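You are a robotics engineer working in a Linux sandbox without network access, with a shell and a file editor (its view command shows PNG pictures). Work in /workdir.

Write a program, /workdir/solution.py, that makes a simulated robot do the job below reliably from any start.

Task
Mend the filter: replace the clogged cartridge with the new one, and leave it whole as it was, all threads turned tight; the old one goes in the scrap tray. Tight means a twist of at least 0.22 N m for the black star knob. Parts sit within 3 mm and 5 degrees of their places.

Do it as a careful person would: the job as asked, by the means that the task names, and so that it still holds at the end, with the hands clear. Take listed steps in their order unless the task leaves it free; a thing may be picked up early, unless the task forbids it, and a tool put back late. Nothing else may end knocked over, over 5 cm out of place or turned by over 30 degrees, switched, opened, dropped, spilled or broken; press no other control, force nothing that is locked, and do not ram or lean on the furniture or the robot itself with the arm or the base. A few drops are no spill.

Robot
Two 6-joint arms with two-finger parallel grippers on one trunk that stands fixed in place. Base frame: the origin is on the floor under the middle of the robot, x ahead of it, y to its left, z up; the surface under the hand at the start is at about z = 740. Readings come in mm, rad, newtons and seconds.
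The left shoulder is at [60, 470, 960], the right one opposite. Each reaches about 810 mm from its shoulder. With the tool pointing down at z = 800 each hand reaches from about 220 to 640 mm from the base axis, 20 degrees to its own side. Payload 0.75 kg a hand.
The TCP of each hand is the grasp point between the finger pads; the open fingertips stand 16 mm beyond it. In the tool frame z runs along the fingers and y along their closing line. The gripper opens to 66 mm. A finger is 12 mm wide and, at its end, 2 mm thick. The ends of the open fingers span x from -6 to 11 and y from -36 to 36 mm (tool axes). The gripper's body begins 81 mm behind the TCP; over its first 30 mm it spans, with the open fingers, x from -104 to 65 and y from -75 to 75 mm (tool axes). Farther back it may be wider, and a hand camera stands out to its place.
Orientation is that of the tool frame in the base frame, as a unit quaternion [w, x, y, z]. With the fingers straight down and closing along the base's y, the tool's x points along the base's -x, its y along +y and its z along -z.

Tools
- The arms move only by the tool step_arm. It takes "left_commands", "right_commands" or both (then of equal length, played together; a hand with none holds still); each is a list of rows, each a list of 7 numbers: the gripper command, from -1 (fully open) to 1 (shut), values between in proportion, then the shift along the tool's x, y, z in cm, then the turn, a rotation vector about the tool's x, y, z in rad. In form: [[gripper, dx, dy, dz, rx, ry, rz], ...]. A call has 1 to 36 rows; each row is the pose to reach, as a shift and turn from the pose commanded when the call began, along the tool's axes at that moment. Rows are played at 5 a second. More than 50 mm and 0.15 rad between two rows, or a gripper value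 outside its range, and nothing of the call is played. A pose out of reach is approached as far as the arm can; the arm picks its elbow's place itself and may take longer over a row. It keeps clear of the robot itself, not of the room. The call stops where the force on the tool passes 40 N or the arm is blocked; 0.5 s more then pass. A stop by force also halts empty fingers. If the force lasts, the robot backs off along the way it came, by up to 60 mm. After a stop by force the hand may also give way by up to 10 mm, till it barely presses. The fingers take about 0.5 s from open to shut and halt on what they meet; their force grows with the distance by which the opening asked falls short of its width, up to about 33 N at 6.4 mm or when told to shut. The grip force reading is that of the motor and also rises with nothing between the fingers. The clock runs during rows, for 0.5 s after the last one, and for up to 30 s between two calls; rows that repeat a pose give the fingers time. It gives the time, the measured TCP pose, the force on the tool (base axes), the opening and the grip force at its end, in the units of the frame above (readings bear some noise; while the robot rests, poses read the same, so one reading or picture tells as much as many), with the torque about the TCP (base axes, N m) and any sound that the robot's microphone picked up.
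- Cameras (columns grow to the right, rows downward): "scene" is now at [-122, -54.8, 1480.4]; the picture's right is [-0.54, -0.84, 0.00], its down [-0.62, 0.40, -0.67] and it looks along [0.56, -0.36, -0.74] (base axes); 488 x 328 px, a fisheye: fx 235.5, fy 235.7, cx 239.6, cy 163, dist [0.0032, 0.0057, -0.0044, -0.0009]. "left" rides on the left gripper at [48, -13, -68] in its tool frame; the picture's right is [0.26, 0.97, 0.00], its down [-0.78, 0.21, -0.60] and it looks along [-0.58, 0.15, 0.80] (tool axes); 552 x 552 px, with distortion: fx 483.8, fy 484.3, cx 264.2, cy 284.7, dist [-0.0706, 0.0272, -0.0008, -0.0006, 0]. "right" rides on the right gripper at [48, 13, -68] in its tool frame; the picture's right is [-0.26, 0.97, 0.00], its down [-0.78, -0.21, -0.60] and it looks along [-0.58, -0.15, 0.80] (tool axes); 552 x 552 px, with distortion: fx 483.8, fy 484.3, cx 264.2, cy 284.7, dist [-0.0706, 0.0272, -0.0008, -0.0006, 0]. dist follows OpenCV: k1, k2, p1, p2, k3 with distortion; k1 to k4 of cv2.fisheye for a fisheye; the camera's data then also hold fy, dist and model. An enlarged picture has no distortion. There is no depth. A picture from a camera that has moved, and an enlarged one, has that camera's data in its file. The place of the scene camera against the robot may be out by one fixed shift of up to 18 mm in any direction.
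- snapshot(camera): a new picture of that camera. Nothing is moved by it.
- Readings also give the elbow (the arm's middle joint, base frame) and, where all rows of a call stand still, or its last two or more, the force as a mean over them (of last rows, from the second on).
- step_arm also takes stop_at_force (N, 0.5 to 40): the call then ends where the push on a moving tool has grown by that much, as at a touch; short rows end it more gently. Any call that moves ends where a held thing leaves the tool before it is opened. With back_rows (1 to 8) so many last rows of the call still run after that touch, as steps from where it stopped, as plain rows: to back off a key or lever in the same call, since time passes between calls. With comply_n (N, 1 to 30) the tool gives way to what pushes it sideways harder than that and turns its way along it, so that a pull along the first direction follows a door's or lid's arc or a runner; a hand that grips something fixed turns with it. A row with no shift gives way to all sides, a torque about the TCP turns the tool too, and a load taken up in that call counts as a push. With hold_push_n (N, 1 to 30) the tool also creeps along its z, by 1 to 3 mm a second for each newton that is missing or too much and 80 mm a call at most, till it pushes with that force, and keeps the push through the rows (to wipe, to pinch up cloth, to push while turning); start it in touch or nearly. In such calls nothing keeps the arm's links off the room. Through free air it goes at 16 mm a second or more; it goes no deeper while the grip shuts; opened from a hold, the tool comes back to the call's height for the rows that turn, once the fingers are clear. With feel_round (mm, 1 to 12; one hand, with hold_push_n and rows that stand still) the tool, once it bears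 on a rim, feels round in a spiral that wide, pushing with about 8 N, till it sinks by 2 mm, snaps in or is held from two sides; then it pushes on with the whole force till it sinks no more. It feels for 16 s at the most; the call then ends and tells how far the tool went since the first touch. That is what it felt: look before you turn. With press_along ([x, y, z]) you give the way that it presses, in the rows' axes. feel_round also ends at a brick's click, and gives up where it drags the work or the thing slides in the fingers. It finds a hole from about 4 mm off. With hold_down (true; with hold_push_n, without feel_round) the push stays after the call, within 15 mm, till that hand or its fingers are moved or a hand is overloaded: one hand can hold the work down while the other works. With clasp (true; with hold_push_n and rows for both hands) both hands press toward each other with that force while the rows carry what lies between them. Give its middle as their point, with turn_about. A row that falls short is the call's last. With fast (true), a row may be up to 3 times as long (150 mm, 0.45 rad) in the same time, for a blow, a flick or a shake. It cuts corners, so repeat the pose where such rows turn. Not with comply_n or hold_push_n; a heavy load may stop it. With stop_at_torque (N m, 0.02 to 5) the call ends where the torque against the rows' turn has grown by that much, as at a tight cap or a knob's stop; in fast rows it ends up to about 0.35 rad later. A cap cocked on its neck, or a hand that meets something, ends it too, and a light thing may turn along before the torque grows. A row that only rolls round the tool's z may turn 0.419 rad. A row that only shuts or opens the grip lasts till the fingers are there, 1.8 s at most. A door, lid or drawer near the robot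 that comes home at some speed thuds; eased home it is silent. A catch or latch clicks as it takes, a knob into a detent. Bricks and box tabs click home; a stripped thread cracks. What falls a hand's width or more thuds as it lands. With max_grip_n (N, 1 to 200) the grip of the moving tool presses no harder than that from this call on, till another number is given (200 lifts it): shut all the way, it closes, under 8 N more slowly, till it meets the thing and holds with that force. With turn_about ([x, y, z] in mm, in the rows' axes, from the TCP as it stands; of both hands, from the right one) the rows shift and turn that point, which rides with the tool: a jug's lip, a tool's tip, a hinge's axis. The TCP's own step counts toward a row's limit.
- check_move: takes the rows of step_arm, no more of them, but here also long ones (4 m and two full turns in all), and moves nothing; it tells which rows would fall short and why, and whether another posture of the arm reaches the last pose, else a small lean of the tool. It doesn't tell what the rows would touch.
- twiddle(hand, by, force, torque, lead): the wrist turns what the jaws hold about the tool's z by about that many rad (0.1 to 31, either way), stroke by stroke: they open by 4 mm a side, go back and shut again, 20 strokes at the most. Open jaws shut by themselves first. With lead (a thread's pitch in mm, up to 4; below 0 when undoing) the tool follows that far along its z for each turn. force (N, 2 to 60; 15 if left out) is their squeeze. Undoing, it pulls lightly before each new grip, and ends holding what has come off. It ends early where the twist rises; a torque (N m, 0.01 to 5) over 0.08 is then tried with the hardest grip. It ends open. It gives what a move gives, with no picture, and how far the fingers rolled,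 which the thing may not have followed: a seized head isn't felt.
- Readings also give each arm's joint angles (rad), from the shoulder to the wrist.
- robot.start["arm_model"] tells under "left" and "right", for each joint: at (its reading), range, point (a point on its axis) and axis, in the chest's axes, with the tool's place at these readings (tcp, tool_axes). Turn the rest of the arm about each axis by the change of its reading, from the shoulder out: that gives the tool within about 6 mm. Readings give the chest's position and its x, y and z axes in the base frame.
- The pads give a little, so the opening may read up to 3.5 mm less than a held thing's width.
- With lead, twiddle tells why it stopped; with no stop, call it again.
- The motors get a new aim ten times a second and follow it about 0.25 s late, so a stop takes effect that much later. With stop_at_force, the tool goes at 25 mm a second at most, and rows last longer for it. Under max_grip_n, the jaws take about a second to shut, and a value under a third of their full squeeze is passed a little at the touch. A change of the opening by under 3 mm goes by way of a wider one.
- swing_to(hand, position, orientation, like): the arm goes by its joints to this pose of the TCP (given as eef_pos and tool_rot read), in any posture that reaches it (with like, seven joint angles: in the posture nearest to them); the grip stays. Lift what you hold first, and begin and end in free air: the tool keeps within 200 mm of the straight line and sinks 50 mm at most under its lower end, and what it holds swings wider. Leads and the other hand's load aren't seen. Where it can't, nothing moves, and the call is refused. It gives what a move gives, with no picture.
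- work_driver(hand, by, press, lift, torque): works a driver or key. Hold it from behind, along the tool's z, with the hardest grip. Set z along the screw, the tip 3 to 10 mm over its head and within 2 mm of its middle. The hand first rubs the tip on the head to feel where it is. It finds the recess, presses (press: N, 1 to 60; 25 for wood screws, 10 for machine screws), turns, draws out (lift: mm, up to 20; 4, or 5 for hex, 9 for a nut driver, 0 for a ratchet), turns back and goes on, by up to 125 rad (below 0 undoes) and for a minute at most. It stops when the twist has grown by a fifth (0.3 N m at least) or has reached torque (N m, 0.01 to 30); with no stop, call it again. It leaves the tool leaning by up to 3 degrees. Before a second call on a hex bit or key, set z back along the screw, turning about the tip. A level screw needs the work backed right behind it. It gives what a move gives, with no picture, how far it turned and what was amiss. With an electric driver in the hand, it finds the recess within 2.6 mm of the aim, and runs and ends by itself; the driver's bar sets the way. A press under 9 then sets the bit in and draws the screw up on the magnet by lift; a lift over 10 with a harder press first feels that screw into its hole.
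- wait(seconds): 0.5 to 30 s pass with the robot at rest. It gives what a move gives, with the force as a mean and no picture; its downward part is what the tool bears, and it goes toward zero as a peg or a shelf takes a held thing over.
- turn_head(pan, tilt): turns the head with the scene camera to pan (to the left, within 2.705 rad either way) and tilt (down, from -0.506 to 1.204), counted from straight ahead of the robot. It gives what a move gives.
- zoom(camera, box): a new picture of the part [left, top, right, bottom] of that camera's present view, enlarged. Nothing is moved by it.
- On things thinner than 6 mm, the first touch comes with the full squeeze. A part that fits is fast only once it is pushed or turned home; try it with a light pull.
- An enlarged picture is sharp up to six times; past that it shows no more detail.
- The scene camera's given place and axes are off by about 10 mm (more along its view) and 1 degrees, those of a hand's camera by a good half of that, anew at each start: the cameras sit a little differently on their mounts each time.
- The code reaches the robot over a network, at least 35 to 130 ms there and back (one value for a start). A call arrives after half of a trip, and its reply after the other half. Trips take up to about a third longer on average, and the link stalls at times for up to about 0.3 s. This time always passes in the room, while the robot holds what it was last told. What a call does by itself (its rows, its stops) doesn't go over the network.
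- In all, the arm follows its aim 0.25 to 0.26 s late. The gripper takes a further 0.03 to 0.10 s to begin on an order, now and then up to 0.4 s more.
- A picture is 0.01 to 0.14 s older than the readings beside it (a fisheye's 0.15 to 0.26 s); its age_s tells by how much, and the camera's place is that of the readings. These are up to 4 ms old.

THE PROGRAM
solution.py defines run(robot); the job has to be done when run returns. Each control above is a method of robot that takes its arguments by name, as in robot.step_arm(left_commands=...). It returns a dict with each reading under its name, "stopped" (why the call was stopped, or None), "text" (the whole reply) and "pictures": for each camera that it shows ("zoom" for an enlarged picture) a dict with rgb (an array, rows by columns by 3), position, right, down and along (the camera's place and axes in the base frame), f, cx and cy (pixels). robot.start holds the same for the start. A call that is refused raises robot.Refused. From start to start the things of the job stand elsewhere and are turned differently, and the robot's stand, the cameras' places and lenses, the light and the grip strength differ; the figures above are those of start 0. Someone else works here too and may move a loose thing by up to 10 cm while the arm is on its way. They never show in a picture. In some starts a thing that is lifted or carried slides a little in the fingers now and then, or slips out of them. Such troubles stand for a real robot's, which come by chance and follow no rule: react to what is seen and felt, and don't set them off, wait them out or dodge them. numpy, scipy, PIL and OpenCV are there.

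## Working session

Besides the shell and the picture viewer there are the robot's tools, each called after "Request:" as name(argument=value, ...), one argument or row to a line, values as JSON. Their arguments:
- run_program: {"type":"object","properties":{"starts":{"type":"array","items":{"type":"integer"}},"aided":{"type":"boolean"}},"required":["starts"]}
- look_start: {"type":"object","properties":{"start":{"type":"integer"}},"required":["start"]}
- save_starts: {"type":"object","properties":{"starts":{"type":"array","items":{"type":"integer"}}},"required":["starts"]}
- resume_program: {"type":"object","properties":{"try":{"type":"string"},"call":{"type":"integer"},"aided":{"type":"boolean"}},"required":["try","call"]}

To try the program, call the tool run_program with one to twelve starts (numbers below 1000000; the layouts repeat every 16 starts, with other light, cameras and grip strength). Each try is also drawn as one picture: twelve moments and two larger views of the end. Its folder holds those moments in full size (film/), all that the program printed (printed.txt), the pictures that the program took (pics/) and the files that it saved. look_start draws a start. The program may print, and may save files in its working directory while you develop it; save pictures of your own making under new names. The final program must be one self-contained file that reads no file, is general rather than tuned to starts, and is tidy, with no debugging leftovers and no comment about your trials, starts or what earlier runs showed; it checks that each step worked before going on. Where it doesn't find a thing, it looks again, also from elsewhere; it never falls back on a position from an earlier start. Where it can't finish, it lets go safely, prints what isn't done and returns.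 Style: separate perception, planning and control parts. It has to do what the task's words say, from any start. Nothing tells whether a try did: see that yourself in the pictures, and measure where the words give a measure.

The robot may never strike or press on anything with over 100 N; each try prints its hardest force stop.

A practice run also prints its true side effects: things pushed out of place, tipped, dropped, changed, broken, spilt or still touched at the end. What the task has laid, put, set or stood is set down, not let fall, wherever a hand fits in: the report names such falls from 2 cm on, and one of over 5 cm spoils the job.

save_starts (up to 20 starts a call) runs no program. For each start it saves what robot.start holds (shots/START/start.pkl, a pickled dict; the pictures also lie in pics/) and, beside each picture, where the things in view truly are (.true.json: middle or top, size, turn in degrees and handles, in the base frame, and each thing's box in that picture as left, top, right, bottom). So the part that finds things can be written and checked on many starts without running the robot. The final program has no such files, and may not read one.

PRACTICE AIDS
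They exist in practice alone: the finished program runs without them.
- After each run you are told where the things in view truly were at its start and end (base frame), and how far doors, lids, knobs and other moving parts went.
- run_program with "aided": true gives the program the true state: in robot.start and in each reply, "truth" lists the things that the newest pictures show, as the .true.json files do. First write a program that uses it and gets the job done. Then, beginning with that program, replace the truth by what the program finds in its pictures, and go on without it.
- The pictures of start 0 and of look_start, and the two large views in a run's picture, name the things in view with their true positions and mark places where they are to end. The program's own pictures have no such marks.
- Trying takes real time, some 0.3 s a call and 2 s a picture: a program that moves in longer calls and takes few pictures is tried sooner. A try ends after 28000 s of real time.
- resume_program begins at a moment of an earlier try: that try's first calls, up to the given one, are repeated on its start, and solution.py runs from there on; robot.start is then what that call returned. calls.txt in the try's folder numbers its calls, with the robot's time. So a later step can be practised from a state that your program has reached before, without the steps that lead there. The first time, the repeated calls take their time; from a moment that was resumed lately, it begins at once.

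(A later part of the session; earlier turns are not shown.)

```bash
cd /workdir && ls && wc -l src/*.py && cat src/e_plan.py
```

```text
__pycache__
an1.py
an2.py
an3.py
an4.py
an5.py
an6.py
b.sh
dbg.py
drop1.py
drops.py
e1.py
e2.py
e3.py
e4.py
e5.py
ed.py
ex.py
fit1.py
fit2.py
fit3.py
fit4.py
keep
kin.py
lib.py
lib.sh
m1.py
m2.py
m3.py
mk.sh
mont.py
pics
runs
shots
solution.py
src
start0
t1.py
t10.py
t11.py
t12.py
t13.py
t2.py
t3.py
t4.py
t5.py
t6.py
t7.py
t8.py
t9.py
tmp
trace.py
vis.py
   130 src/a_geom.py
   221 src/b_shapes.py
   296 src/c_vision.py
   248 src/d_finding.py
   408 src/e_plan.py
   314 src/f_arm.py
   532 src/g_job.py
  2149 total

# =====================================================================================
# Planning
# =====================================================================================

REACH = 591.0            # from the shoulder to the wrist
UPPER_ARM, FOREARM = 306.0, 300.0
HAND_LENGTH = 200.0      # from the wrist to the TCP
OPEN = 66.0              # the full opening of the fingers
HOVER = 45.0             # a hand looks at a part from this far over its grasp
OVER_LOOSE_THINGS = TABLE + 103
STROKE = 0.8             # the hood's dome leaves the fingers room to turn a knob this far
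FACINGS = np.arange(-180, 180, 7.5) * DEG
PITCHES = np.arange(0, 41, 5) * DEG
PINCH = np.array([3.5, 0, 9])     # where in the tool frame a fallen part is held
STAND_OFF = 55.0         # a hand looks at a fallen part from this far behind its grasp


class Trouble(Exception):
    """A step could not be done."""


class NoWay(Trouble):
    """A move was not begun, since the arm cannot make it."""


class Bench:
    """What is known of the things on the table."""

    def __init__(self):
        self.parts = filter_parts()
        self.housing = Thing("housing", HOUSING)
        self.tray = Thing("scrap tray", TRAY)
        self.leaflet = Thing("leaflet", LEAFLET)
        self.robot_plate = Thing("robot", ROBOT_PLATE, np.eye(4))
        self.overview = self.bare = None

    def things(self, *without):
        everything = [self.housing, self.tray, self.leaflet, self.robot_plate, *self.parts.values()]
        return [thing for thing in everything if thing.pose is not None and thing not in without]

    def seat_of(self, part):
        return self.housing.pose @ shift(0, part.aside, part.seat)

    def is_fitted(self, part):
        if part.pose is None:
            return False
        x, y, z = apply(inv(self.seat_of(part)), part.pose[:3, 3])
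        return np.hypot(x, y) < 6 and -10 < z < 4

    def settled(self, part):
        """The part's pose, set on the table or the seat that it is known to rest on."""
        rise = TABLE + (part.seat if self.is_fitted(part) and not part.aside else 0) - part.pose[2, 3]
        return shift(z=rise if abs(rise) < 3.5 else 0) @ part.pose

    def landmark(self):
        """The filter as one rigid thing, and the things that it stands for."""
        hood = self.parts["hood"]
        if self.is_fitted(hood):
            return Thing("filter", HOUSING + HOOD.at(z=hood.seat), self.housing.pose), (self.housing, hood)
        return self.housing, (self.housing,)

    def room(self, points, *without):
        """How far each point is from the things."""
        return np.min([thing.shape.distance(apply(inv(thing.pose), points)) for thing in self.things(*without)], 0)

    def ground(self, place, part):
        """The height of what lies under the place."""
        below = np.array([(*place[:2], z) for z in np.arange(place[2], TABLE, -1)] + [(*place[:2], TABLE)])
        return below[np.argmax((self.room(below, part) < 0.5) | (below[:, 2] <= TABLE)), 2]

    def stands_free(self, part):
        """Whether the part stands upright on the table with room all round it."""
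        points = apply(part.pose, part.shape.corners)
        return tilt_of(part.pose) < DEG and part.pose[2, 3] < TABLE + 3.5 and self.room(points, part).min() > 20

    def gap_under(self, part, where):
        """How far the part at this pose is from resting on something; below zero it would be sunk in."""
        if norm(gap(where, self.seat_of(part))[:3]) < 6:
            return 0.0
        points = apply(where, part.whole.corners)
        return min(self.room(points, part).min(), points[:, 2].min() - TABLE)

    def is_bare(self, points):
        pixels = self.overview.pixels_of(points)
        column, row = np.moveaxis(np.clip(pixels, 0, self.overview.size - 1).astype(int), -1, 0)
        return self.overview.shows(pixels) & self.bare[row, column]


def hand_points(opening):
    """Points on the fingers, the gripper's body, the camera and the wrist, in the tool frame."""
    points = [(x, side * (opening / 2 + y), 16 - back)
              for back in (0, 13, 26, 39, 52, 74, 97) for side in (-1, 1) for y in (0, 2 + 0.445 * back)
              for x in np.linspace(max(-2 - 0.365 * back, -25), min(9 + 0.2 * back, 23), 3)]
    body = np.mgrid[-104:65:7j, -75:75:6j, -111:-81:2j].reshape(3, -1).T
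    camera = np.mgrid[25:90:3j, -45:45:4j, -81:-50:2j].reshape(3, -1).T
    wrist = np.mgrid[-45:45:2j, -45:45:2j, -240:-160:2j].reshape(3, -1).T
    return np.vstack([points, body, camera, wrist])


OPEN_HAND = hand_points(OPEN)
PITCHED_HANDS = [hand_pose((0, 0, 0), 0.0, pitch * DEG) for pitch in range(-65, 76, 3)]


def clearance(bench, hands, points, *without):
    """For each pose of the hand, the least distance of its points from the things and the table."""
    placed = np.array([apply(hand, points) for hand in hands])
    return np.minimum(bench.room(placed, *without), placed[..., 2] - TABLE).min(1)


def wrist_angles(shoulder, hands):
    """For each pose: the wrist's place from the shoulder, the forearm's roll, and the wrist's bend and roll."""
    y_axes, z_axes = hands[:, :3, 1], hands[:, :3, 2]
    wrists = hands[:, :3, 3] - HAND_LENGTH * z_axes - shoulder
    stretch = norm(wrists, axis=1)
    slope = np.arcsin(wrists[:, 2] / stretch) - np.arccos(
        np.clip((FOREARM ** 2 + stretch ** 2 - UPPER_ARM ** 2) / (2 * FOREARM * stretch), -1, 1))
    outward = unit(wrists * [1, 1, 0])
    forearms = np.cos(slope)[:, None] * outward + np.sin(slope)[:, None] * UP
    level, hinges = np.cross(UP, outward), unit(np.cross(forearms, z_axes))

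    def angle(start, end, axis):
        return np.arctan2((np.cross(start, end) * axis).sum(1), (start * end).sum(1))

    return wrists, angle(level, hinges, forearms), angle(forearms, z_axes, hinges), angle(hinges, y_axes, z_axes)


def posture_costs(shoulder, hands):
    """How awkward each pose is for the arm; infinite where it is out of reach."""
    wrists, forearm_roll, bend, roll = wrist_angles(shoulder, np.array(hands))
    stretch = norm(wrists, axis=1)
    costs = (0.5 * (np.maximum(stretch - 540, 0) / 50) ** 2 + 0.2 * roll ** 2 + 0.3 * forearm_roll ** 2
             + (np.maximum(np.abs(bend - 1.25) - 0.6, 0) / 0.25) ** 2)
    beyond = ((stretch > REACH) | (norm(wrists[:, :2], axis=1) < 150) | (np.abs(roll) > 2.8)
              | (np.abs(forearm_roll) > 2.1) | (bend < 0.3) | (bend > 2.08))
    return np.where(beyond, np.inf, costs)


def least_pitch(arm, position, yaw):
    """The most upright pose with this place and facing that the arm reaches with ease."""
    hands = [hand_pose(position, yaw, pitch) for pitch in PITCHES]
    return hands[np.argmin(posture_costs(arm.shoulder, hands) + 1.5 * PITCHES)]


def lift_over(bench, part, foot):
    """How far the hand has to rise from a grasp at this place to be free to leave."""
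    clear = OVER_LOOSE_THINGS + 8
    if norm(foot[:2] - bench.housing.pose[:2, 3]) < 90:
        clear = max(clear, TABLE + part.entry + 15, TABLE + 145 * (not part.is_round))
    return max(clear - foot[2], HOVER)


def grasp_costs(bench, arm, part, foot, pitch, facings=FACINGS):
    """The cost of each facing for holding the part with its foot at this place."""
    hands = np.array([hand_pose(foot + UP * part.grip, yaw, pitch) for yaw in facings])
    costs = np.maximum(posture_costs(arm.shoulder, hands),
                       posture_costs(arm.shoulder, shift(z=lift_over(bench, part, foot)) @ hands))
    within = np.isfinite(costs)
    if within.any():
        room = clearance(bench, hands[within], hand_points(part.opening), part)
        costs[within] += np.where(room < 1.5, np.inf, np.maximum(14 - room, 0) / 6)
    return costs


@dataclass
class Hold:
    """How an arm takes a part; for a carry also where it brings it, and facing which way."""
    cost: float = np.inf
    arm: object = None
    pitch: float = 0.0
    facing: float = 0.0
    target: np.ndarray = None
    last_facing: float = 0.0


def cheapest(holds):
    return min(holds, key=lambda hold: hold.cost, default=Hold())


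def plan_turning(bench, arms, knob):
    """The hold with which a knob on its stud can be turned to both sides."""
    holds = []
    for arm in arms:
        for pitch in PITCHES[:7]:
            costs = np.max([grasp_costs(bench, arm, knob, knob.pose[:3, 3], pitch, FACINGS + end)
                            for end in (-STROKE / 2, 0, STROKE / 2)], 0)
            holds.append(Hold(costs.min() + 1.5 * (pitch > 0) + 3 * pitch, arm, pitch, FACINGS[costs.argmin()]))
    return cheapest(holds)


def plan_carry(bench, arms, part, targets):
    """The best way to bring the part to one of the (cost, pose) that targets(arm) offers."""
    holds = []
    for arm in [arm for arm in arms if arm.held is part] or arms:
        offers = targets(arm)
        for pitch in [pitch_of(arm.pose)] if arm.held is part else PITCHES:
            if cheapest(holds).cost < 2.5 * pitch:
                break
            if arm.held is part:
                facings, first = np.array([facing(arm.pose)]), np.zeros(1)
            else:
                facings, first = FACINGS, grasp_costs(bench, arm, part, part.pose[:3, 3], pitch)
            for extra, target in offers if np.isfinite(first.min()) else ():
                if part.is_round:
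                    last = grasp_costs(bench, arm, part, target[:3, 3], pitch)
                    cost, yaws = first.min() + last.min(), (facings[first.argmin()], FACINGS[last.argmin()])
                else:
                    # Seen from its long side, the hood shows both its holes.
                    ends = wrap(facings + yaw_of(target) - yaw_of(part.pose))
                    both = (first + grasp_costs(bench, arm, part, target[:3, 3], pitch, ends)
                            + 2.5 * wrap(facings - yaw_of(part.pose), np.pi) ** 2)
                    cost, yaws = both.min(), (facings[both.argmin()], ends[both.argmin()])
                holds.append(Hold(cost + extra + 2.5 * pitch, arm, pitch, yaws[0], target, yaws[1]))
    return cheapest(holds)


def spots_aside(bench, part, shoulders, wanted=70.0):
    """A few (cost, pose) on the bare table, with the wanted room and handy for these shoulders."""
    grid = np.mgrid[260:560:20, -440:441:20, TABLE:TABLE + 1].reshape(3, -1).T
    yaw = yaw_of(bench.housing.pose)
    outline = ring(part.radius, 0, 12)[:, :3] if part.is_round else apply(spin(yaw), frame(36, 71, 0)[::4, :3])
    room = bench.room(grid[:, None] + outline + UP * 5, part).min(1)
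    bare = bench.is_bare(grid[:, None] + np.vstack([outline / 2, outline + 25 * unit(outline)])).mean(1)
    costs = norm(grid - part.pose[:3, 3], axis=1) / 140 + np.maximum(wanted - room, 0) / 25
    for shoulder in shoulders:
        costs += np.maximum(norm((grid - shoulder)[:, :2], axis=1) - 440, 0) / 100
    costs[(room < 25) | (bare < 0.95)] = np.inf
    spots = []
    while len(spots) < 4 and np.isfinite(costs.min()):
        best = costs.argmin()
        spots.append((costs[best], standing(grid[best], yaw)))
        costs[norm(grid - grid[best], axis=1) < 50] = np.inf
    return spots


def plan_views(bench, arms, place, busy, earlier=()):
    """A few (arm, pose) for a clear look at the place, from another side than the earlier cameras."""
    views = []
    targets = place + ring(12, 0, 6)[:, :3]
    for arm in arms:
        hands = np.array([hand_pose(place, yaw, pitch * DEG) for yaw in FACINGS[::2] for pitch in (-30, -15, 0, 12)])
        cameras = hands @ arm.mount
        sights = cameras[:, :3, 2]
        drops = cameras[:, 2, 3] - np.array([apply(hand, OPEN_HAND)[:, 2].min() for hand in hands])
        distances = np.maximum((OVER_LOOSE_THINGS + 5 + drops - place[2]) / -sights[:, 2], 200)
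        eyes = place - sights * distances[:, None]
        hands[:, :3, 3] += eyes - cameras[:, :3, 3]
        costs = posture_costs(arm.shoulder, hands) + 1.0 * (arm is not busy) + 3 * np.abs(sights[:, 2] + 0.88)
        for camera in earlier:
            costs += np.maximum(sights @ unit(place - camera[:3, 3]) - 0.7, 0) * 15
        for i in np.flatnonzero(np.isfinite(costs)):
            hidden = np.any([thing.shape.hides(apply(inv(thing.pose), targets), apply(inv(thing.pose), eyes[i]))
                             for thing in bench.things()], 0)
            if clearance(bench, [hands[i]], OPEN_HAND)[0] > 15:
                views.append((-costs[i] - 6 * hidden.mean(), arm, hands[i]))
    return [view[1:] for view in best_first(views)[:12]]


def hidden_places(bench, near):
    """Places from which to look over all of the table that the scene camera does not show bare."""
    cell = np.mgrid[-70:71:14, -70:71:14, :1].reshape(3, -1).T
    grid = np.mgrid[240:620:150, -525:526:150, TABLE:TABLE + 1].reshape(3, -1).T
    return sorted((place + UP * 10 for place in grid if bench.is_bare(place + cell).mean() < 0.98),
                  key=lambda place: norm(place - near))


@dataclass
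class Regrasp:
    """How an arm takes a fallen part, at this height along its axis, and how it puts it down."""
    cost: float = np.inf
    arm: object = None
    pick: np.ndarray = None
    height: float = 0.0
    width: float = 0.0
    is_square: bool = True    # whether the fingers close across the part's axis
    opening: float = 0.0
    put: np.ndarray = None


def pinching(point, hand):
    """The hand, moved so that the point lies between its fingertips."""
    return pose(point, hand[:3, :3]) @ pose(-PINCH)


def reach_costs(arm, hands):
    """Posture costs that cover the way in along the fingers and the way up."""
    return np.max([posture_costs(arm.shoulder, ends)
                   for ends in (hands, hands @ shift(z=-STAND_OFF), shift(z=90) @ hands)], 0)


def pinches(arms, part):
    """The ways in which the arms reach a fallen part: square across a waist, or else anyhow round its middle."""
    leans = [(0, 0)] + [(way, lean) for way in range(0, 360, 15) for lean in (10, 20, 30, 35, 40, 45)]
    hands = np.array([pose(rotation=turn(heading(way * DEG) * lean * DEG)) @ hand_pose((0, 0, 0), yaw * DEG)
                      for way, lean in leans for yaw in range(0, 360, 10)])
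    skews = np.abs(hands[:, :3, 1] @ part.pose[:3, 2])
    extents = np.ptp(hands[:, :3, 1] @ apply(part.pose, part.whole.corners).T, axis=1)
    kinds = [(np.flatnonzero(skews < 0.15), height, np.full(len(hands), width), 3 * index + 4 * skews, True)
             for index, (middle, width) in enumerate(part.waists)
             for height in {middle, part.height - middle if part.reversible else middle}]
    kinds.append((np.flatnonzero((skews >= 0.15) & (extents < 50))[::3], part.height / 2, extents,
                  4 + 4 * np.minimum(skews, 1 - skews), False))
    for chosen, height, widths, extras, is_square in kinds:
        picks = np.reshape([pinching(apply(part.pose, UP * height), hand) for hand in hands[chosen]], (-1, 4, 4))
        for arm in arms:
            for cost, pick, width in zip(reach_costs(arm, picks) + extras[chosen], picks, widths[chosen]):
                if np.isfinite(cost):
                    yield Regrasp(cost, arm, pick, height, width, is_square)


def ways_to_put(part, regrasp):
    """The two best (cost, pose) for putting the part down, less the place and the facing."""
    hands = np.array([pose(rotation=regrasp.pick[:3, :3]), *PITCHED_HANDS[:len(PITCHED_HANDS) * regrasp.is_square]])
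    grip, rises = inv(regrasp.pick) @ part.pose, hands[:, 2, :3]
    tilts = np.arccos(np.clip(rises @ grip[:3, 2], -1, 1)) / DEG
    if part.reversible:
        tilts = np.minimum(tilts, 180 - tilts)
    hands[:, 2, 3] = -(apply(grip, part.whole.corners) @ rises.T).min(0)
    room = hands[:, 2, 3] + (OPEN_HAND @ rises.T - 3 * (OPEN_HAND[:, 2:] < -40)).min(0)
    costs = np.full(len(hands), np.inf)
    costs[0] = 40
    for rank, (low, high) in enumerate(part.rests):
        rests = (tilts >= low) & (tilts <= high) & (room > -1.5) & regrasp.is_square
        costs[rests] = (10 * rank + (tilts - low) / 6 + np.maximum(5 - room, 0) / 4)[rests]
    return [(costs[i], hands[i]) for i in np.argsort(costs)[:2] if np.isfinite(costs[i])]


def pick_room(bench, part, regrasp):
    """The cost of what stands in the way of the pick, and the best opening for it."""
    if part.whole.distance(apply(inv(part.pose) @ regrasp.pick, hand_points(regrasp.width + 5))).min() < -1:
        return np.inf, 0.0
    choices = []
    for spare in (18, 9):
        opening = min(regrasp.width + spare, OPEN)
        swept = np.vstack([hand_points(opening) - UP * back for back in (0, 10, 25)] + [OPEN_HAND - UP * STAND_OFF])
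        points = apply(regrasp.pick, swept)
        room = min(bench.room(points, part).min(), np.min(points[:, 2] - TABLE + 2 * (swept[:, 2] > 0)))
        choices.append((max(7 - room, 0) / 2 + (18 - spare) / 6 if room > 0 else np.inf, opening))
    return min(choices)


def put_place(bench, part, arm, hand, spots):
    """The cost and the pose of the best spot and facing for a hand that puts the part down."""
    hands = np.array([pose(spot[:3, 3]) @ spin(yaw) @ hand for _, spot in spots for yaw in FACINGS[::2]])
    costs = reach_costs(arm, hands) + np.repeat([cost for cost, _ in spots], len(FACINGS[::2])) / 2
    swept = np.vstack([OPEN_HAND, OPEN_HAND - UP * STAND_OFF])
    for i in np.argsort(costs)[:np.isfinite(costs).sum()]:
        if bench.room(apply(hands[i], swept), part).min() > 15:
            return costs[i], hands[i]
    return np.inf, None


def plan_righting(bench, arms, part):
    """The regrasp that brings a fallen part nearest to standing upright in a free place."""
    spots = {arm: spots_aside(bench, part, [arm.shoulder], 130) for arm in arms}
    options = [(regrasp.cost + cost, regrasp, hand) for regrasp in pinches([a for a in arms if spots[a]], part)
               for cost, hand in ways_to_put(part, regrasp)]
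    best, tried = Regrasp(), 0
    for cost, regrasp, hand in sorted(options, key=lambda option: option[0]):
        if cost > best.cost or tried > 40 and np.isfinite(best.cost):
            break
        extra, opening = pick_room(bench, part, regrasp)
        if cost + extra < best.cost:
            tried += 1
            last, put = put_place(bench, part, regrasp.arm, hand, spots[regrasp.arm])
            if cost + extra + last < best.cost:
                best = replace(regrasp, cost=cost + extra + last, opening=opening, put=put)
    return best


def rest_of(arm):
    return hand_pose((260, arm.side * 520, 1020), 0.0, pitch_of(arm.pose) if arm.held else 0.0)


def plan_route(bench, arm, goal):
    """Poses that lead the hand up, across and down to the goal."""
    start, points = arm.pose, hand_points(max(arm.width, arm.opening))
    if arm.held:
        points = np.vstack([points, apply(arm.grip, arm.held.shape.corners)])

    def raised(hand, level):
        return shift(z=max(level - apply(hand, points)[:, 2].min(), 0)) @ hand

    step = gap(goal, start)
    if norm(step[:2]) < 25 and norm(step[3:]) < 0.3:
        return [shift(z=max(start[2, 3], goal[2, 3]) - end[2, 3]) @ end for end in (start, goal)] + [goal]
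    # The hand swivels the way that does not wind up its wrist.
    outward = [np.arctan2(*(apply(end, -UP * HAND_LENGTH) - arm.shoulder)[1::-1]) for end in (start, goal)]
    yaw = np.mean([way + wrap(facing(end) - way) for way, end in zip(outward, (start, goal))])
    pitch = (pitch_of(start) + pitch_of(goal)) / 2
    routes = []
    for detour, lean in ((0, pitch), (0, 0), (0.4, 0), (0.8, 0)):
        for level in np.arange(OVER_LOOSE_THINGS, TABLE + 250, 8):
            up, over = raised(start, level), raised(goal, level)
            halfway = (1 - detour) * (up + over)[:3, 3] / 2 + detour * rest_of(arm)[:3, 3]
            middle = raised(hand_pose(halfway, yaw, lean), level)
            count = int(norm(gap(middle, up)[:3]) / 18 + norm(step[3:]) / 0.3) + 2
            across = [up, *between(up, middle, count), *between(middle, over, count)]
            reached = np.isfinite(posture_costs(arm.shoulder, shift(z=-12) @ np.array(across)))
            if reached.all() or level == OVER_LOOSE_THINGS:
                room = clearance(bench, across, points, arm.held).min()
                if room >= 16 and reached.all():
                    return [up, middle, over, goal]
                if room >= 4:
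                    routes.append((min(room, 16) - 20 * np.mean(~reached) - 2 * detour, [up, middle, over, goal]))
    if not routes:
        raise NoWay(f"there is no clear way for the {arm.name} hand")
    return best_first(routes)[0][1]
```

```bash
cd /workdir && cat src/g_job.py
```

```text
# =====================================================================================
# Control: the job
# =====================================================================================

THREAD_PITCH = 1.25
FINAL_TWIST = 0.45       # N m as read; the joint's friction takes about 0.05 of it
ATTEMPTS = 12
FAINT, SURE = 0.2, 0.45  # merits of a sighting that is worth a second look, and of one that ends a search


class Lost(Exception):
    """A thing is not where it was thought to be."""

    def __init__(self, thing, how):
        super().__init__(f"the {thing.name} {how}")
        self.thing = thing


class Job:
    def __init__(self, robot):
        self.robot = robot
        self.bench = Bench()
        self.arms = [Arm(robot, name) for name in SIDES]
        self.head = None
        self.busy = None          # the arm that is away from its rest

    # ---- getting about

    def check(self, arm):
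        """After a move: is the part still held, and did the hand get through?"""
        part = arm.held
        if part and (arm.width < 0.6 * arm.held_width or "left the tool" in (arm.stopped or "")):
            arm.held = None
            raise Lost(part, "slipped out of the fingers")
        if arm.stopped:
            raise Trouble(f"the {arm.name} hand was {arm.stopped}")

    def move(self, arm, *goals, **options):
        arm.move(*goals, **options)
        self.check(arm)

    def travel(self, arm, goal, opening=None):
        if self.busy is not arm:
            self.withdraw()
        self.busy = arm
        self.move(arm, *plan_route(self.bench, arm, goal), pace=40, opening=opening)

    def withdraw(self):
        if self.busy:
            self.travel(self.busy, rest_of(self.busy))
            self.busy = None

    # ---- looking

    def look(self, arm):
        """A picture from the hand. It also corrects the hand's pose, and that of a held part."""
        picture = arm.look()
        if arm.held:
            arm.see_grip(picture)
        landmark, itself = self.bench.landmark()
        arm.locate(picture, landmark, self.bench.things(*itself))
        if arm.held:
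            arm.held.pose = arm.pose @ arm.grip
        return picture

    def spot(self, arm, part):
        """Look at a part that is not held and note where it is."""
        picture, others = self.look(arm), self.bench.things(part)
        fitted = self.bench.is_fitted(part)
        doubt = spread(part.doubt, part.doubt, 1.0, 0.8, 0.8, 0.1 if part.is_round else part.doubt)
        if fitted:
            doubt = spread(1.0, 1.0, 2.5, 1, 1, 0.1 if part.is_round else 1)
        where, fit = sight(picture, part.shape, self.bench.settled(part), doubt, others)
        if fit.merit() < 0.45:
            raise Lost(part, "is not where it was")
        part.pose, part.doubt = standing(where[:2, 3], yaw_of(where), where[2, 3]), 2.5

    def take_overview(self):
        self.withdraw()
        self.bench.overview = self.head.view()
        self.bench.bare = table_mask(self.bench.overview)[0]
        return self.bench.overview

    def find_tray(self):
        for _ in range(3):
            tray = find_tray(self.take_overview())
            if tray is not None:
                self.bench.tray.pose = tray
                return
        raise Trouble("the scrap tray cannot be found")

    def view(self, place, earlier=()):
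        """A hand's picture of the place, from another side than the earlier ones; None if no hand gets there."""
        for arm, hand in plan_views(self.bench, self.arms, place, self.busy, [each.camera for each in earlier]):
            with suppress(NoWay):
                self.travel(arm, hand, OPEN)
                return self.look(arm)
        return None

    def examine(self, part, place):
        """Look for the part round the place; what seems to be it has to hold up from a second side."""
        bench = self.bench
        picture = self.view(place)
        if picture is None:
            return 0.0, None
        scrutinies = [Scrutiny(picture, part, clue, bench) for clue in [place, *clues(picture, part, bench)[:2]]]
        candidates = best_first(sum((scrutiny.candidates() for scrutiny in scrutinies), []))[:4]
        if not candidates or candidates[0][0] < FAINT:
            return 0.0, None
        middle = apply(candidates[0][1], UP * part.height / 2)
        pictures = [picture] if norm(middle - place) < 50 else []
        for _ in range(2 - len(pictures)):
            pictures += filter(None, [self.view(middle, pictures)])
        scrutinies = [Scrutiny(each, part, middle, bench) for each in pictures or [picture]]
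        return agree_on(scrutinies, candidates + scrutinies[-1].candidates())

    def find(self, part):
        """Search for a part: where the scene camera shows something, where it was, then all over the table."""
        bench = self.bench
        seat = bench.seat_of(part)
        last = (seat if part.pose is None else part.pose)[:3, 3]
        # The part may have fallen into its place, so the hands keep clear of that.
        part.pose = None if part is bench.parts["new"] and bench.is_fitted(bench.parts["old"]) else shift(z=12) @ seat
        self.find_tray()
        places = [*clues(bench.overview, part, bench)[:3], apply(seat, UP * part.height / 2), *hidden_places(bench, last)]
        found = []
        for place in places:
            found = best_first([*found, self.examine(part, place)])
            if found[0][0] > SURE:
                break
        merit, where = found[0]
        if merit < FAINT:
            raise Trouble(f"the {part.name} cannot be found")
        if part.reversible and where[2, 2] < 0:
            where = where @ pose(UP * part.height, turn([np.pi, 0, 0]))
        foot = apply(where, UP * part.height / 2) - UP * part.height / 2
        part.pose = standing(foot, yaw_of(where), foot[2]) if tilt_of(where) < 6 * DEG else where
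        part.doubt = 4.0

    def recover(self, lost):
        print(f"Looking again: {lost}.")
        if lost.thing is self.bench.tray:
            self.find_tray()
        else:
            self.find(lost.thing)

    def survey(self):
        """Find the filter, the tray, the leaflet and the new cartridge, and calibrate both hands."""
        bench = self.bench
        for arm in self.arms:
            arm.swing(rest_of(arm))
        self.head = Head(self.robot)
        for place, half in (((420, 0, TABLE), 480), ((400, 0, TABLE), 300), ((420, 200, TABLE), 300),
                            ((420, -200, TABLE), 300)):
            seen = find_filter(self.head.view(place, half))
            if seen is not None:
                break
        else:
            raise Trouble("the filter cannot be found")
        self.place_filter(standing(seen[:2, 3], yaw_of(seen)), seen)
        self.survey_surroundings()
        for arm in self.arms:
            self.calibrate(arm, anchor=arm is self.arms[0])
        self.survey_surroundings()
        self.find(bench.parts["new"])

    def place_filter(self, where, seen):
        """Note that the filter, which the scene camera shows at `seen`, truly stands at `where`."""
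        bench = self.bench
        self.head.correction = where @ inv(seen) @ self.head.correction
        bench.housing.pose = where
        for key, part in bench.parts.items():
            if key != "new":
                part.pose = where @ shift(0, part.aside, KNOB_TIGHT if part.aside else part.seat)

    def survey_surroundings(self):
        bench = self.bench
        self.find_tray()
        bench.leaflet.pose = find_leaflet(bench.overview, bench.things(bench.leaflet))

    def calibrate(self, arm, anchor):
        """Find the camera's place on the hand, then the hand's true pose. The anchor also fixes the filter's place."""
        bench = self.bench
        middle = bench.housing.pose[:3, 3]
        for ahead, aside in ((-20, 400), (-60, 330), (40, 440)):
            self.travel(arm, hand_pose(middle + (ahead, arm.side * aside, 185), 0.0, -15 * DEG))
            views = []
            for opening in (40, OPEN):
                arm.set_opening(opening)
                views.append((Picture(self.robot.snapshot(camera=arm.name)["pictures"][arm.name]), arm.width))
            arm.mount, share = find_mount(views, NOMINAL_MOUNT[arm.name])
            if share > 0.6:
                break
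        else:
            raise Trouble(f"the {arm.name} camera cannot make out its fingers")
        sightings = 0
        for ahead, aside, up, yaw in ((-60, 150, 220, 60), (0, 140, 185, 90), (-110, 110, 210, 40),
                                      (-20, 170, 230, 80), (-130, 60, 200, 25)):
            self.travel(arm, least_pitch(arm, middle + (ahead, arm.side * aside, up), -arm.side * yaw * DEG))
            landmark, itself = bench.landmark()
            loose = spread(20, 20, 0, 0, 0, 0) * (anchor and not sightings)
            seen = arm.locate(arm.look(), landmark, bench.things(*itself), loose)
            if seen is not None:
                if loose.any():
                    self.place_filter(standing(seen[:2, 3], yaw_of(landmark.pose)), landmark.pose)
                sightings += 1
                if sightings == 2:
                    return
        raise Trouble(f"the {arm.name} camera cannot make out the filter")

    # ---- taking and leaving parts

    def approach(self, part, hold):
        """Bring the open fingers round the part."""
        arm = hold.arm

        def over(height):
            return hand_pose(part.pose[:3, 3] + UP * (part.grip + height), hold.facing, hold.pitch)

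        for _ in range(3):
            self.travel(arm, over(HOVER), OPEN)
            self.spot(arm, part)
            if norm(gap(over(HOVER), arm.pose)[:2]) < 8:
                break
        self.move(arm, over(25), pace=10, opening=part.opening)
        self.move(arm, over(0), pace=7)
        self.centre_on(part, hold)

    def centre_on(self, part, hold):
        arm = hold.arm
        for _ in range(3):
            before = part.pose
            self.spot(arm, part)
            if norm(gap(part.pose, before)[:2]) > 6:
                raise Lost(part, "has been moved")
            goal = hand_pose(part.pose[:3, 3] + UP * part.grip, hold.facing, hold.pitch)
            miss = norm(gap(goal, arm.pose)[:3])
            if miss > 1.3:
                arm.settle(goal, 1.0, pace=4)
            if miss < 3:
                return

    def grasp(self, arm, part, height, width, tolerance=3.5):
        """Shut the fingers on the part, which is that wide at that height."""
        opening = arm.opening
        arm.set_opening(0)
        if abs(arm.width - width) > tolerance:
            arm.set_opening(opening)
            raise Lost(part, "was not gripped")
        grip = inv(arm.pose) @ part.pose
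        arm.held, arm.held_width, arm.grip = part, arm.width, shift(y=-apply(grip, UP * height)[1]) @ grip

    def draw_out(self, arm, part):
        """Lift straight up until the part is free of its guide."""
        rise = TABLE + part.entry + 6 - part.pose[2, 3] if self.bench.is_fitted(part) else 10
        self.move(arm, shift(z=rise) @ arm.pose, pace=6)

    def release(self, arm):
        part, arm.held = arm.held, None
        part.doubt = 3.0
        arm.set_opening(part.opening)
        self.move(arm, shift(z=25) @ arm.pose, pace=7)
        self.move(arm, shift(z=HOVER - 25) @ arm.pose, opening=OPEN)

    @staticmethod
    def hand_for(hold, offset):
        """The hand's pose at which the held part stands upright at this offset from its target."""
        arm = hold.arm
        yaw = yaw_of(hold.target)
        if arm.held.is_round:
            yaw = hold.last_facing - facing(inv(arm.grip))
        foot = hold.target[:3, 3] + offset
        return standing(foot, yaw, foot[2]) @ inv(arm.grip)

    def set_down(self, part, hold):
        arm, bench = hold.arm, self.bench
        into_tray = hold.target[2, 3] > TABLE + 1
        self.travel(arm, self.hand_for(hold, UP * (75 if into_tray else 30)))
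        self.look(arm)
        if into_tray and has_left(self.head.view(bench.tray.pose[:3, 3], 250), bench.tray):
            raise Lost(bench.tray, "is not where it was")
        self.move(arm, self.hand_for(hold, UP * 25), self.hand_for(hold, UP * 8), pace=12)
        self.move(arm, self.hand_for(hold, UP * -1), pace=3, push=0.5)
        self.release(arm)
        part.pose = standing(part.pose[:2, 3], yaw_of(part.pose), hold.target[2, 3])
        self.spot(arm, part)

    def insert(self, part, hold):
        """Lower the part onto its guide; where it meets the guide's top instead, lift it and try beside."""
        arm = hold.arm
        depth = part.entry - part.seat

        def height():
            return part.pose[2, 3] - hold.target[2, 3]

        self.travel(arm, self.hand_for(hold, UP * (lift_over(self.bench, part, hold.target[:3, 3]) - 6)))
        self.look(arm)
        arm.settle(self.hand_for(hold, UP * (depth + 18)), 1.5, pace=8)
        self.check(arm)
        tries = [np.zeros(3)] * 2 + [0.8 * part.play * ring * heading(k * 2.4) for ring in (1, 1.7) for k in range(6)]
        for offset in tries:
            self.look(arm)
            arm.settle(self.hand_for(hold, offset + UP * (depth + 4.5)), 0.35 * part.play, pace=5)
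            self.check(arm)
            self.move(arm, self.hand_for(hold, offset + UP * (depth - 6)), pace=2, push=1.0)
            if height() < depth - 3.5:
                self.move(arm, self.hand_for(hold, UP * -1), pace=4, push=1.5)
                if height() < 2.5:
                    break
            self.move(arm, shift(z=depth + 12 - height()) @ arm.pose, pace=4)
        else:
            raise Trouble(f"the {part.name} does not go into its place")
        self.release(arm)
        part.pose = self.bench.seat_of(part) @ spin(0 if part.is_round else np.pi * round(yaw_of(inv(hold.target) @ part.pose) / np.pi))
        self.spot(arm, part)
        if abs(height()) > 3:
            raise Lost(part, "is not seated")

    def follow(self, arm, part):
        """Look at a fallen part and note how it lies."""
        merit, where = Scrutiny(self.look(arm), part, part.middle(), self.bench).follow(part.pose)
        if merit < FAINT:
            raise Lost(part, "is not where it was")
        part.pose = where

    def take_fallen(self, part, plan):
        arm = plan.arm

        def behind(distance):
            return pinching(apply(part.pose, UP * plan.height), plan.pick) @ shift(z=-distance)

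        self.travel(arm, behind(STAND_OFF), OPEN)
        try:
            self.follow(arm, part)
            self.move(arm, behind(STAND_OFF - 10), behind(22), pace=8, opening=plan.opening)
            self.follow(arm, part)
            arm.settle(behind(20), 1.5, pace=4)
            self.move(arm, behind(0), pace=4)
            arm.settle(behind(0), 1.5, pace=4)
            self.grasp(arm, part, plan.height, plan.width, 5 if plan.is_square else 0.7 * plan.width)
        except Lost:
            self.move(arm, arm.pose @ shift(z=-25), pace=8)
            raise
        raised = shift(z=6) @ arm.pose
        self.move(arm, raised, raised @ shift(z=-30), pace=6)

    def right(self, part):
        """Take a fallen part and put it down in a free place, upright or at least nearer to it."""
        plan = plan_righting(self.bench, self.arms, part)
        if not np.isfinite(plan.cost):
            raise Trouble(f"no hand can get at the {part.name}")
        arm = plan.arm
        self.take_fallen(part, plan)
        lowest = apply(plan.put @ arm.grip, part.whole.corners)[:, 2].min()
        put = shift(z=TABLE - lowest) @ plan.put
        self.travel(arm, shift(z=30) @ put)
        self.move(arm, shift(z=8) @ put, pace=8)
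        self.move(arm, shift(z=-3) @ put, pace=3, push=0.5)
        arm.held = None
        arm.set_opening(min(plan.width + 25, OPEN))
        self.move(arm, shift(z=3) @ arm.pose @ shift(z=-20), arm.pose @ shift(z=-STAND_OFF), pace=7)
        self.find(part)

    def plan_leg(self, part, destination):
        """Where the part goes next on its way to the destination, and with which hold."""
        bench = self.bench
        targets = {"aside": lambda arm: spots_aside(bench, part, [arm.shoulder]),
                   "between": lambda arm: spots_aside(bench, part, [each.shoulder for each in self.arms]),
                   "tray": lambda arm: [(0, bench.tray.pose @ shift(z=TRAY_FLOOR))],
                   "filter": lambda arm: [(0, bench.seat_of(part))]}
        if tilt_of(part.pose) < 6 * DEG or any(arm.held is part for arm in self.arms):
            for leg in (destination, "between"):
                hold = plan_carry(bench, self.arms, part, targets[leg])
                if np.isfinite(hold.cost):
                    return leg, hold
        return None, None

    def bring(self, part, destination):
        """Bring a part "aside", into the "tray" or into the "filter", whatever happens to it on the way."""
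        for _ in range(ATTEMPTS):
            try:
                leg, hold = self.plan_leg(part, destination)
                if hold is None:
                    self.right(part)
                else:
                    if hold.arm.held is not part:
                        self.approach(part, hold)
                        self.grasp(hold.arm, part, part.grip, part.width)
                        self.draw_out(hold.arm, part)
                    (self.insert if leg == "filter" else self.set_down)(part, hold)
                if leg == destination:
                    return
            except Lost as lost:
                self.recover(lost)
            if destination == "aside" and self.bench.stands_free(part):
                return
        raise Trouble(f"the {part.name} keeps getting away")

    # ---- knobs

    def turning_hold(self, knob):
        hold = plan_turning(self.bench, self.arms, knob)
        if not np.isfinite(hold.cost):
            raise Trouble(f"no hand can turn the {knob.name}")
        self.approach(knob, hold)
        return hold

    def to_stroke_start(self, knob, hold, way):
        """Centre the open fingers on the knob, turned back for a stroke; gives the pose halfway through it."""
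        grasp = self.bench.seat_of(knob)[:3, 3] * [1, 1, 0] + UP * (knob.pose[2, 3] + knob.grip)
        hold.arm.settle(hand_pose(grasp, hold.facing + way * STROKE / 2, hold.pitch), 1.3, pace=5)
        self.check(hold.arm)
        return hand_pose(grasp, hold.facing, hold.pitch)

    def turn_knob(self, knob, hold, count, way, **options):
        """Make so many strokes and look how high the knob then stands; tells whether its twist stopped them."""
        arm = hold.arm
        arm.strokes(self.to_stroke_start(knob, hold, way), count, way, THREAD_PITCH, knob.opening - 4, **options)
        stopped = bool(arm.stopped)
        if stopped:
            arm.set_opening(knob.opening - 4)
        knob.pose[2, 3] = np.clip(arm.pose[2, 3] - knob.grip, TABLE + KNOB_TIGHT, TABLE + knob.seat)
        self.spot(arm, knob)
        return stopped

    def unscrew(self, knob):
        """Undo the knob and lift it off its stud."""
        hold = self.turning_hold(knob)
        arm = hold.arm
        per_stroke = THREAD_PITCH * STROKE / (2 * np.pi)
        for _ in range(10):
            strokes = int((TABLE + knob.seat - knob.pose[2, 3]) / per_stroke) + 6
            self.turn_knob(knob, hold, int(np.clip(strokes, 5, 15)), -1)
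            if strokes > 15 or knob.pose[2, 3] < TABLE + knob.seat - 0.8:
                continue
            self.move(arm, hand_pose(knob.pose[:3, 3] + UP * knob.grip, hold.facing, hold.pitch), pace=5)
            self.grasp(arm, knob, knob.grip, knob.width)
            start = arm.pose
            self.move(arm, shift(z=6) @ start, pace=2, push=-1.0)
            if arm.pose[2, 3] - start[2, 3] > 4:
                self.move(arm, shift(z=20) @ start, pace=4)
                return
            self.move(arm, start, pace=3)
            arm.held = None
            arm.set_opening(knob.opening)
        raise Trouble(f"the {knob.name} does not come off")

    def tighten(self, knob, hold):
        """Turn in small steps until the twist is felt; gives the twist that was reached."""
        arm = hold.arm
        self.to_stroke_start(knob, hold, 1)
        arm.set_opening(0)
        felt = 0.0
        for _ in range(int(STROKE / 0.04)):
            felt = max(felt, arm.twist_on(0.04))
            if felt >= FINAL_TWIST:
                break
        arm.set_opening(knob.opening - 4)
        return felt

    def screw(self, knob):
        """Turn a knob that sits on its stud down until it is tight."""
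        hold = self.turning_hold(knob)
        for _ in range(12):
            stopped = self.turn_knob(knob, hold, 15, 1, stop_at_torque=0.2)
            if stopped and knob.pose[2, 3] < TABLE + KNOB_TIGHT + 1.2 and self.tighten(knob, hold) >= FINAL_TWIST:
                self.move(hold.arm, hand_pose(hold.arm.pose[:3, 3], hold.facing, hold.pitch), pace=5)
                self.move(hold.arm, shift(z=HOVER) @ hold.arm.pose, pace=8)
                return
        raise Trouble(f"the {knob.name} does not get tight")

    # ---- the whole job

    def take_off(self, knob):
        for _ in range(3):
            try:
                self.unscrew(knob)
            except Lost as lost:
                self.recover(lost)
                if self.bench.is_fitted(knob):
                    continue
            return self.bring(knob, "aside")
        raise Trouble(f"the {knob.name} does not come off")

    def put_on(self, knob):
        for _ in range(3):
            if not self.bench.is_fitted(knob):
                self.bring(knob, "filter")
            try:
                return self.screw(knob)
            except Lost as lost:
                self.recover(lost)
        raise Trouble(f"the {knob.name} does not stay on its stud")

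    def steps(self):
        parts = self.bench.parts
        knobs = [parts["left knob"], parts["right knob"]]
        inner = [parts["hood"], parts["spring"], parts["plate"]]
        return [("look over the table", self.survey, ()),
                *((f"take off the {knob.name}", self.take_off, (knob,)) for knob in knobs),
                *((f"take out the {part.name}", self.bring, (part, "aside")) for part in inner),
                ("put the clogged cartridge in the scrap tray", self.bring, (parts["old"], "tray")),
                *((f"fit the {part.name}", self.bring, (part, "filter")) for part in [parts["new"], *inner[::-1]]),
                *((f"screw on the {knob.name}", self.put_on, (knob,)) for knob in knobs[::-1]),
                ("clear the hands", self.withdraw, ())]

    def let_go(self):
        """Set down what is held and take the hands away, as far as that can be done."""
        for arm in self.arms:
            try:
                if arm.held:
                    self.bring(arm.held, "aside")
                if self.busy is arm:
                    arm.set_opening(max(arm.opening, arm.width + 10 if arm.width < 56 else OPEN))
                    self.withdraw()
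            except (Trouble, Lost, self.robot.Refused) as trouble:
                print(f"The {arm.name} hand stays where it is: {trouble}.")


def run(robot):
    job = Job(robot)
    steps = job.steps()
    for index, (_, step, arguments) in enumerate(steps):
        try:
            step(*arguments)
        except (Trouble, Lost, robot.Refused) as trouble:
            print(f"Stopped: {trouble}.")
            job.let_go()
            print("Not done: " + "; ".join(name for name, _, _ in steps[index:]) + ".")
            return
    print("The filter is mended, and the clogged cartridge is in the scrap tray.")
```

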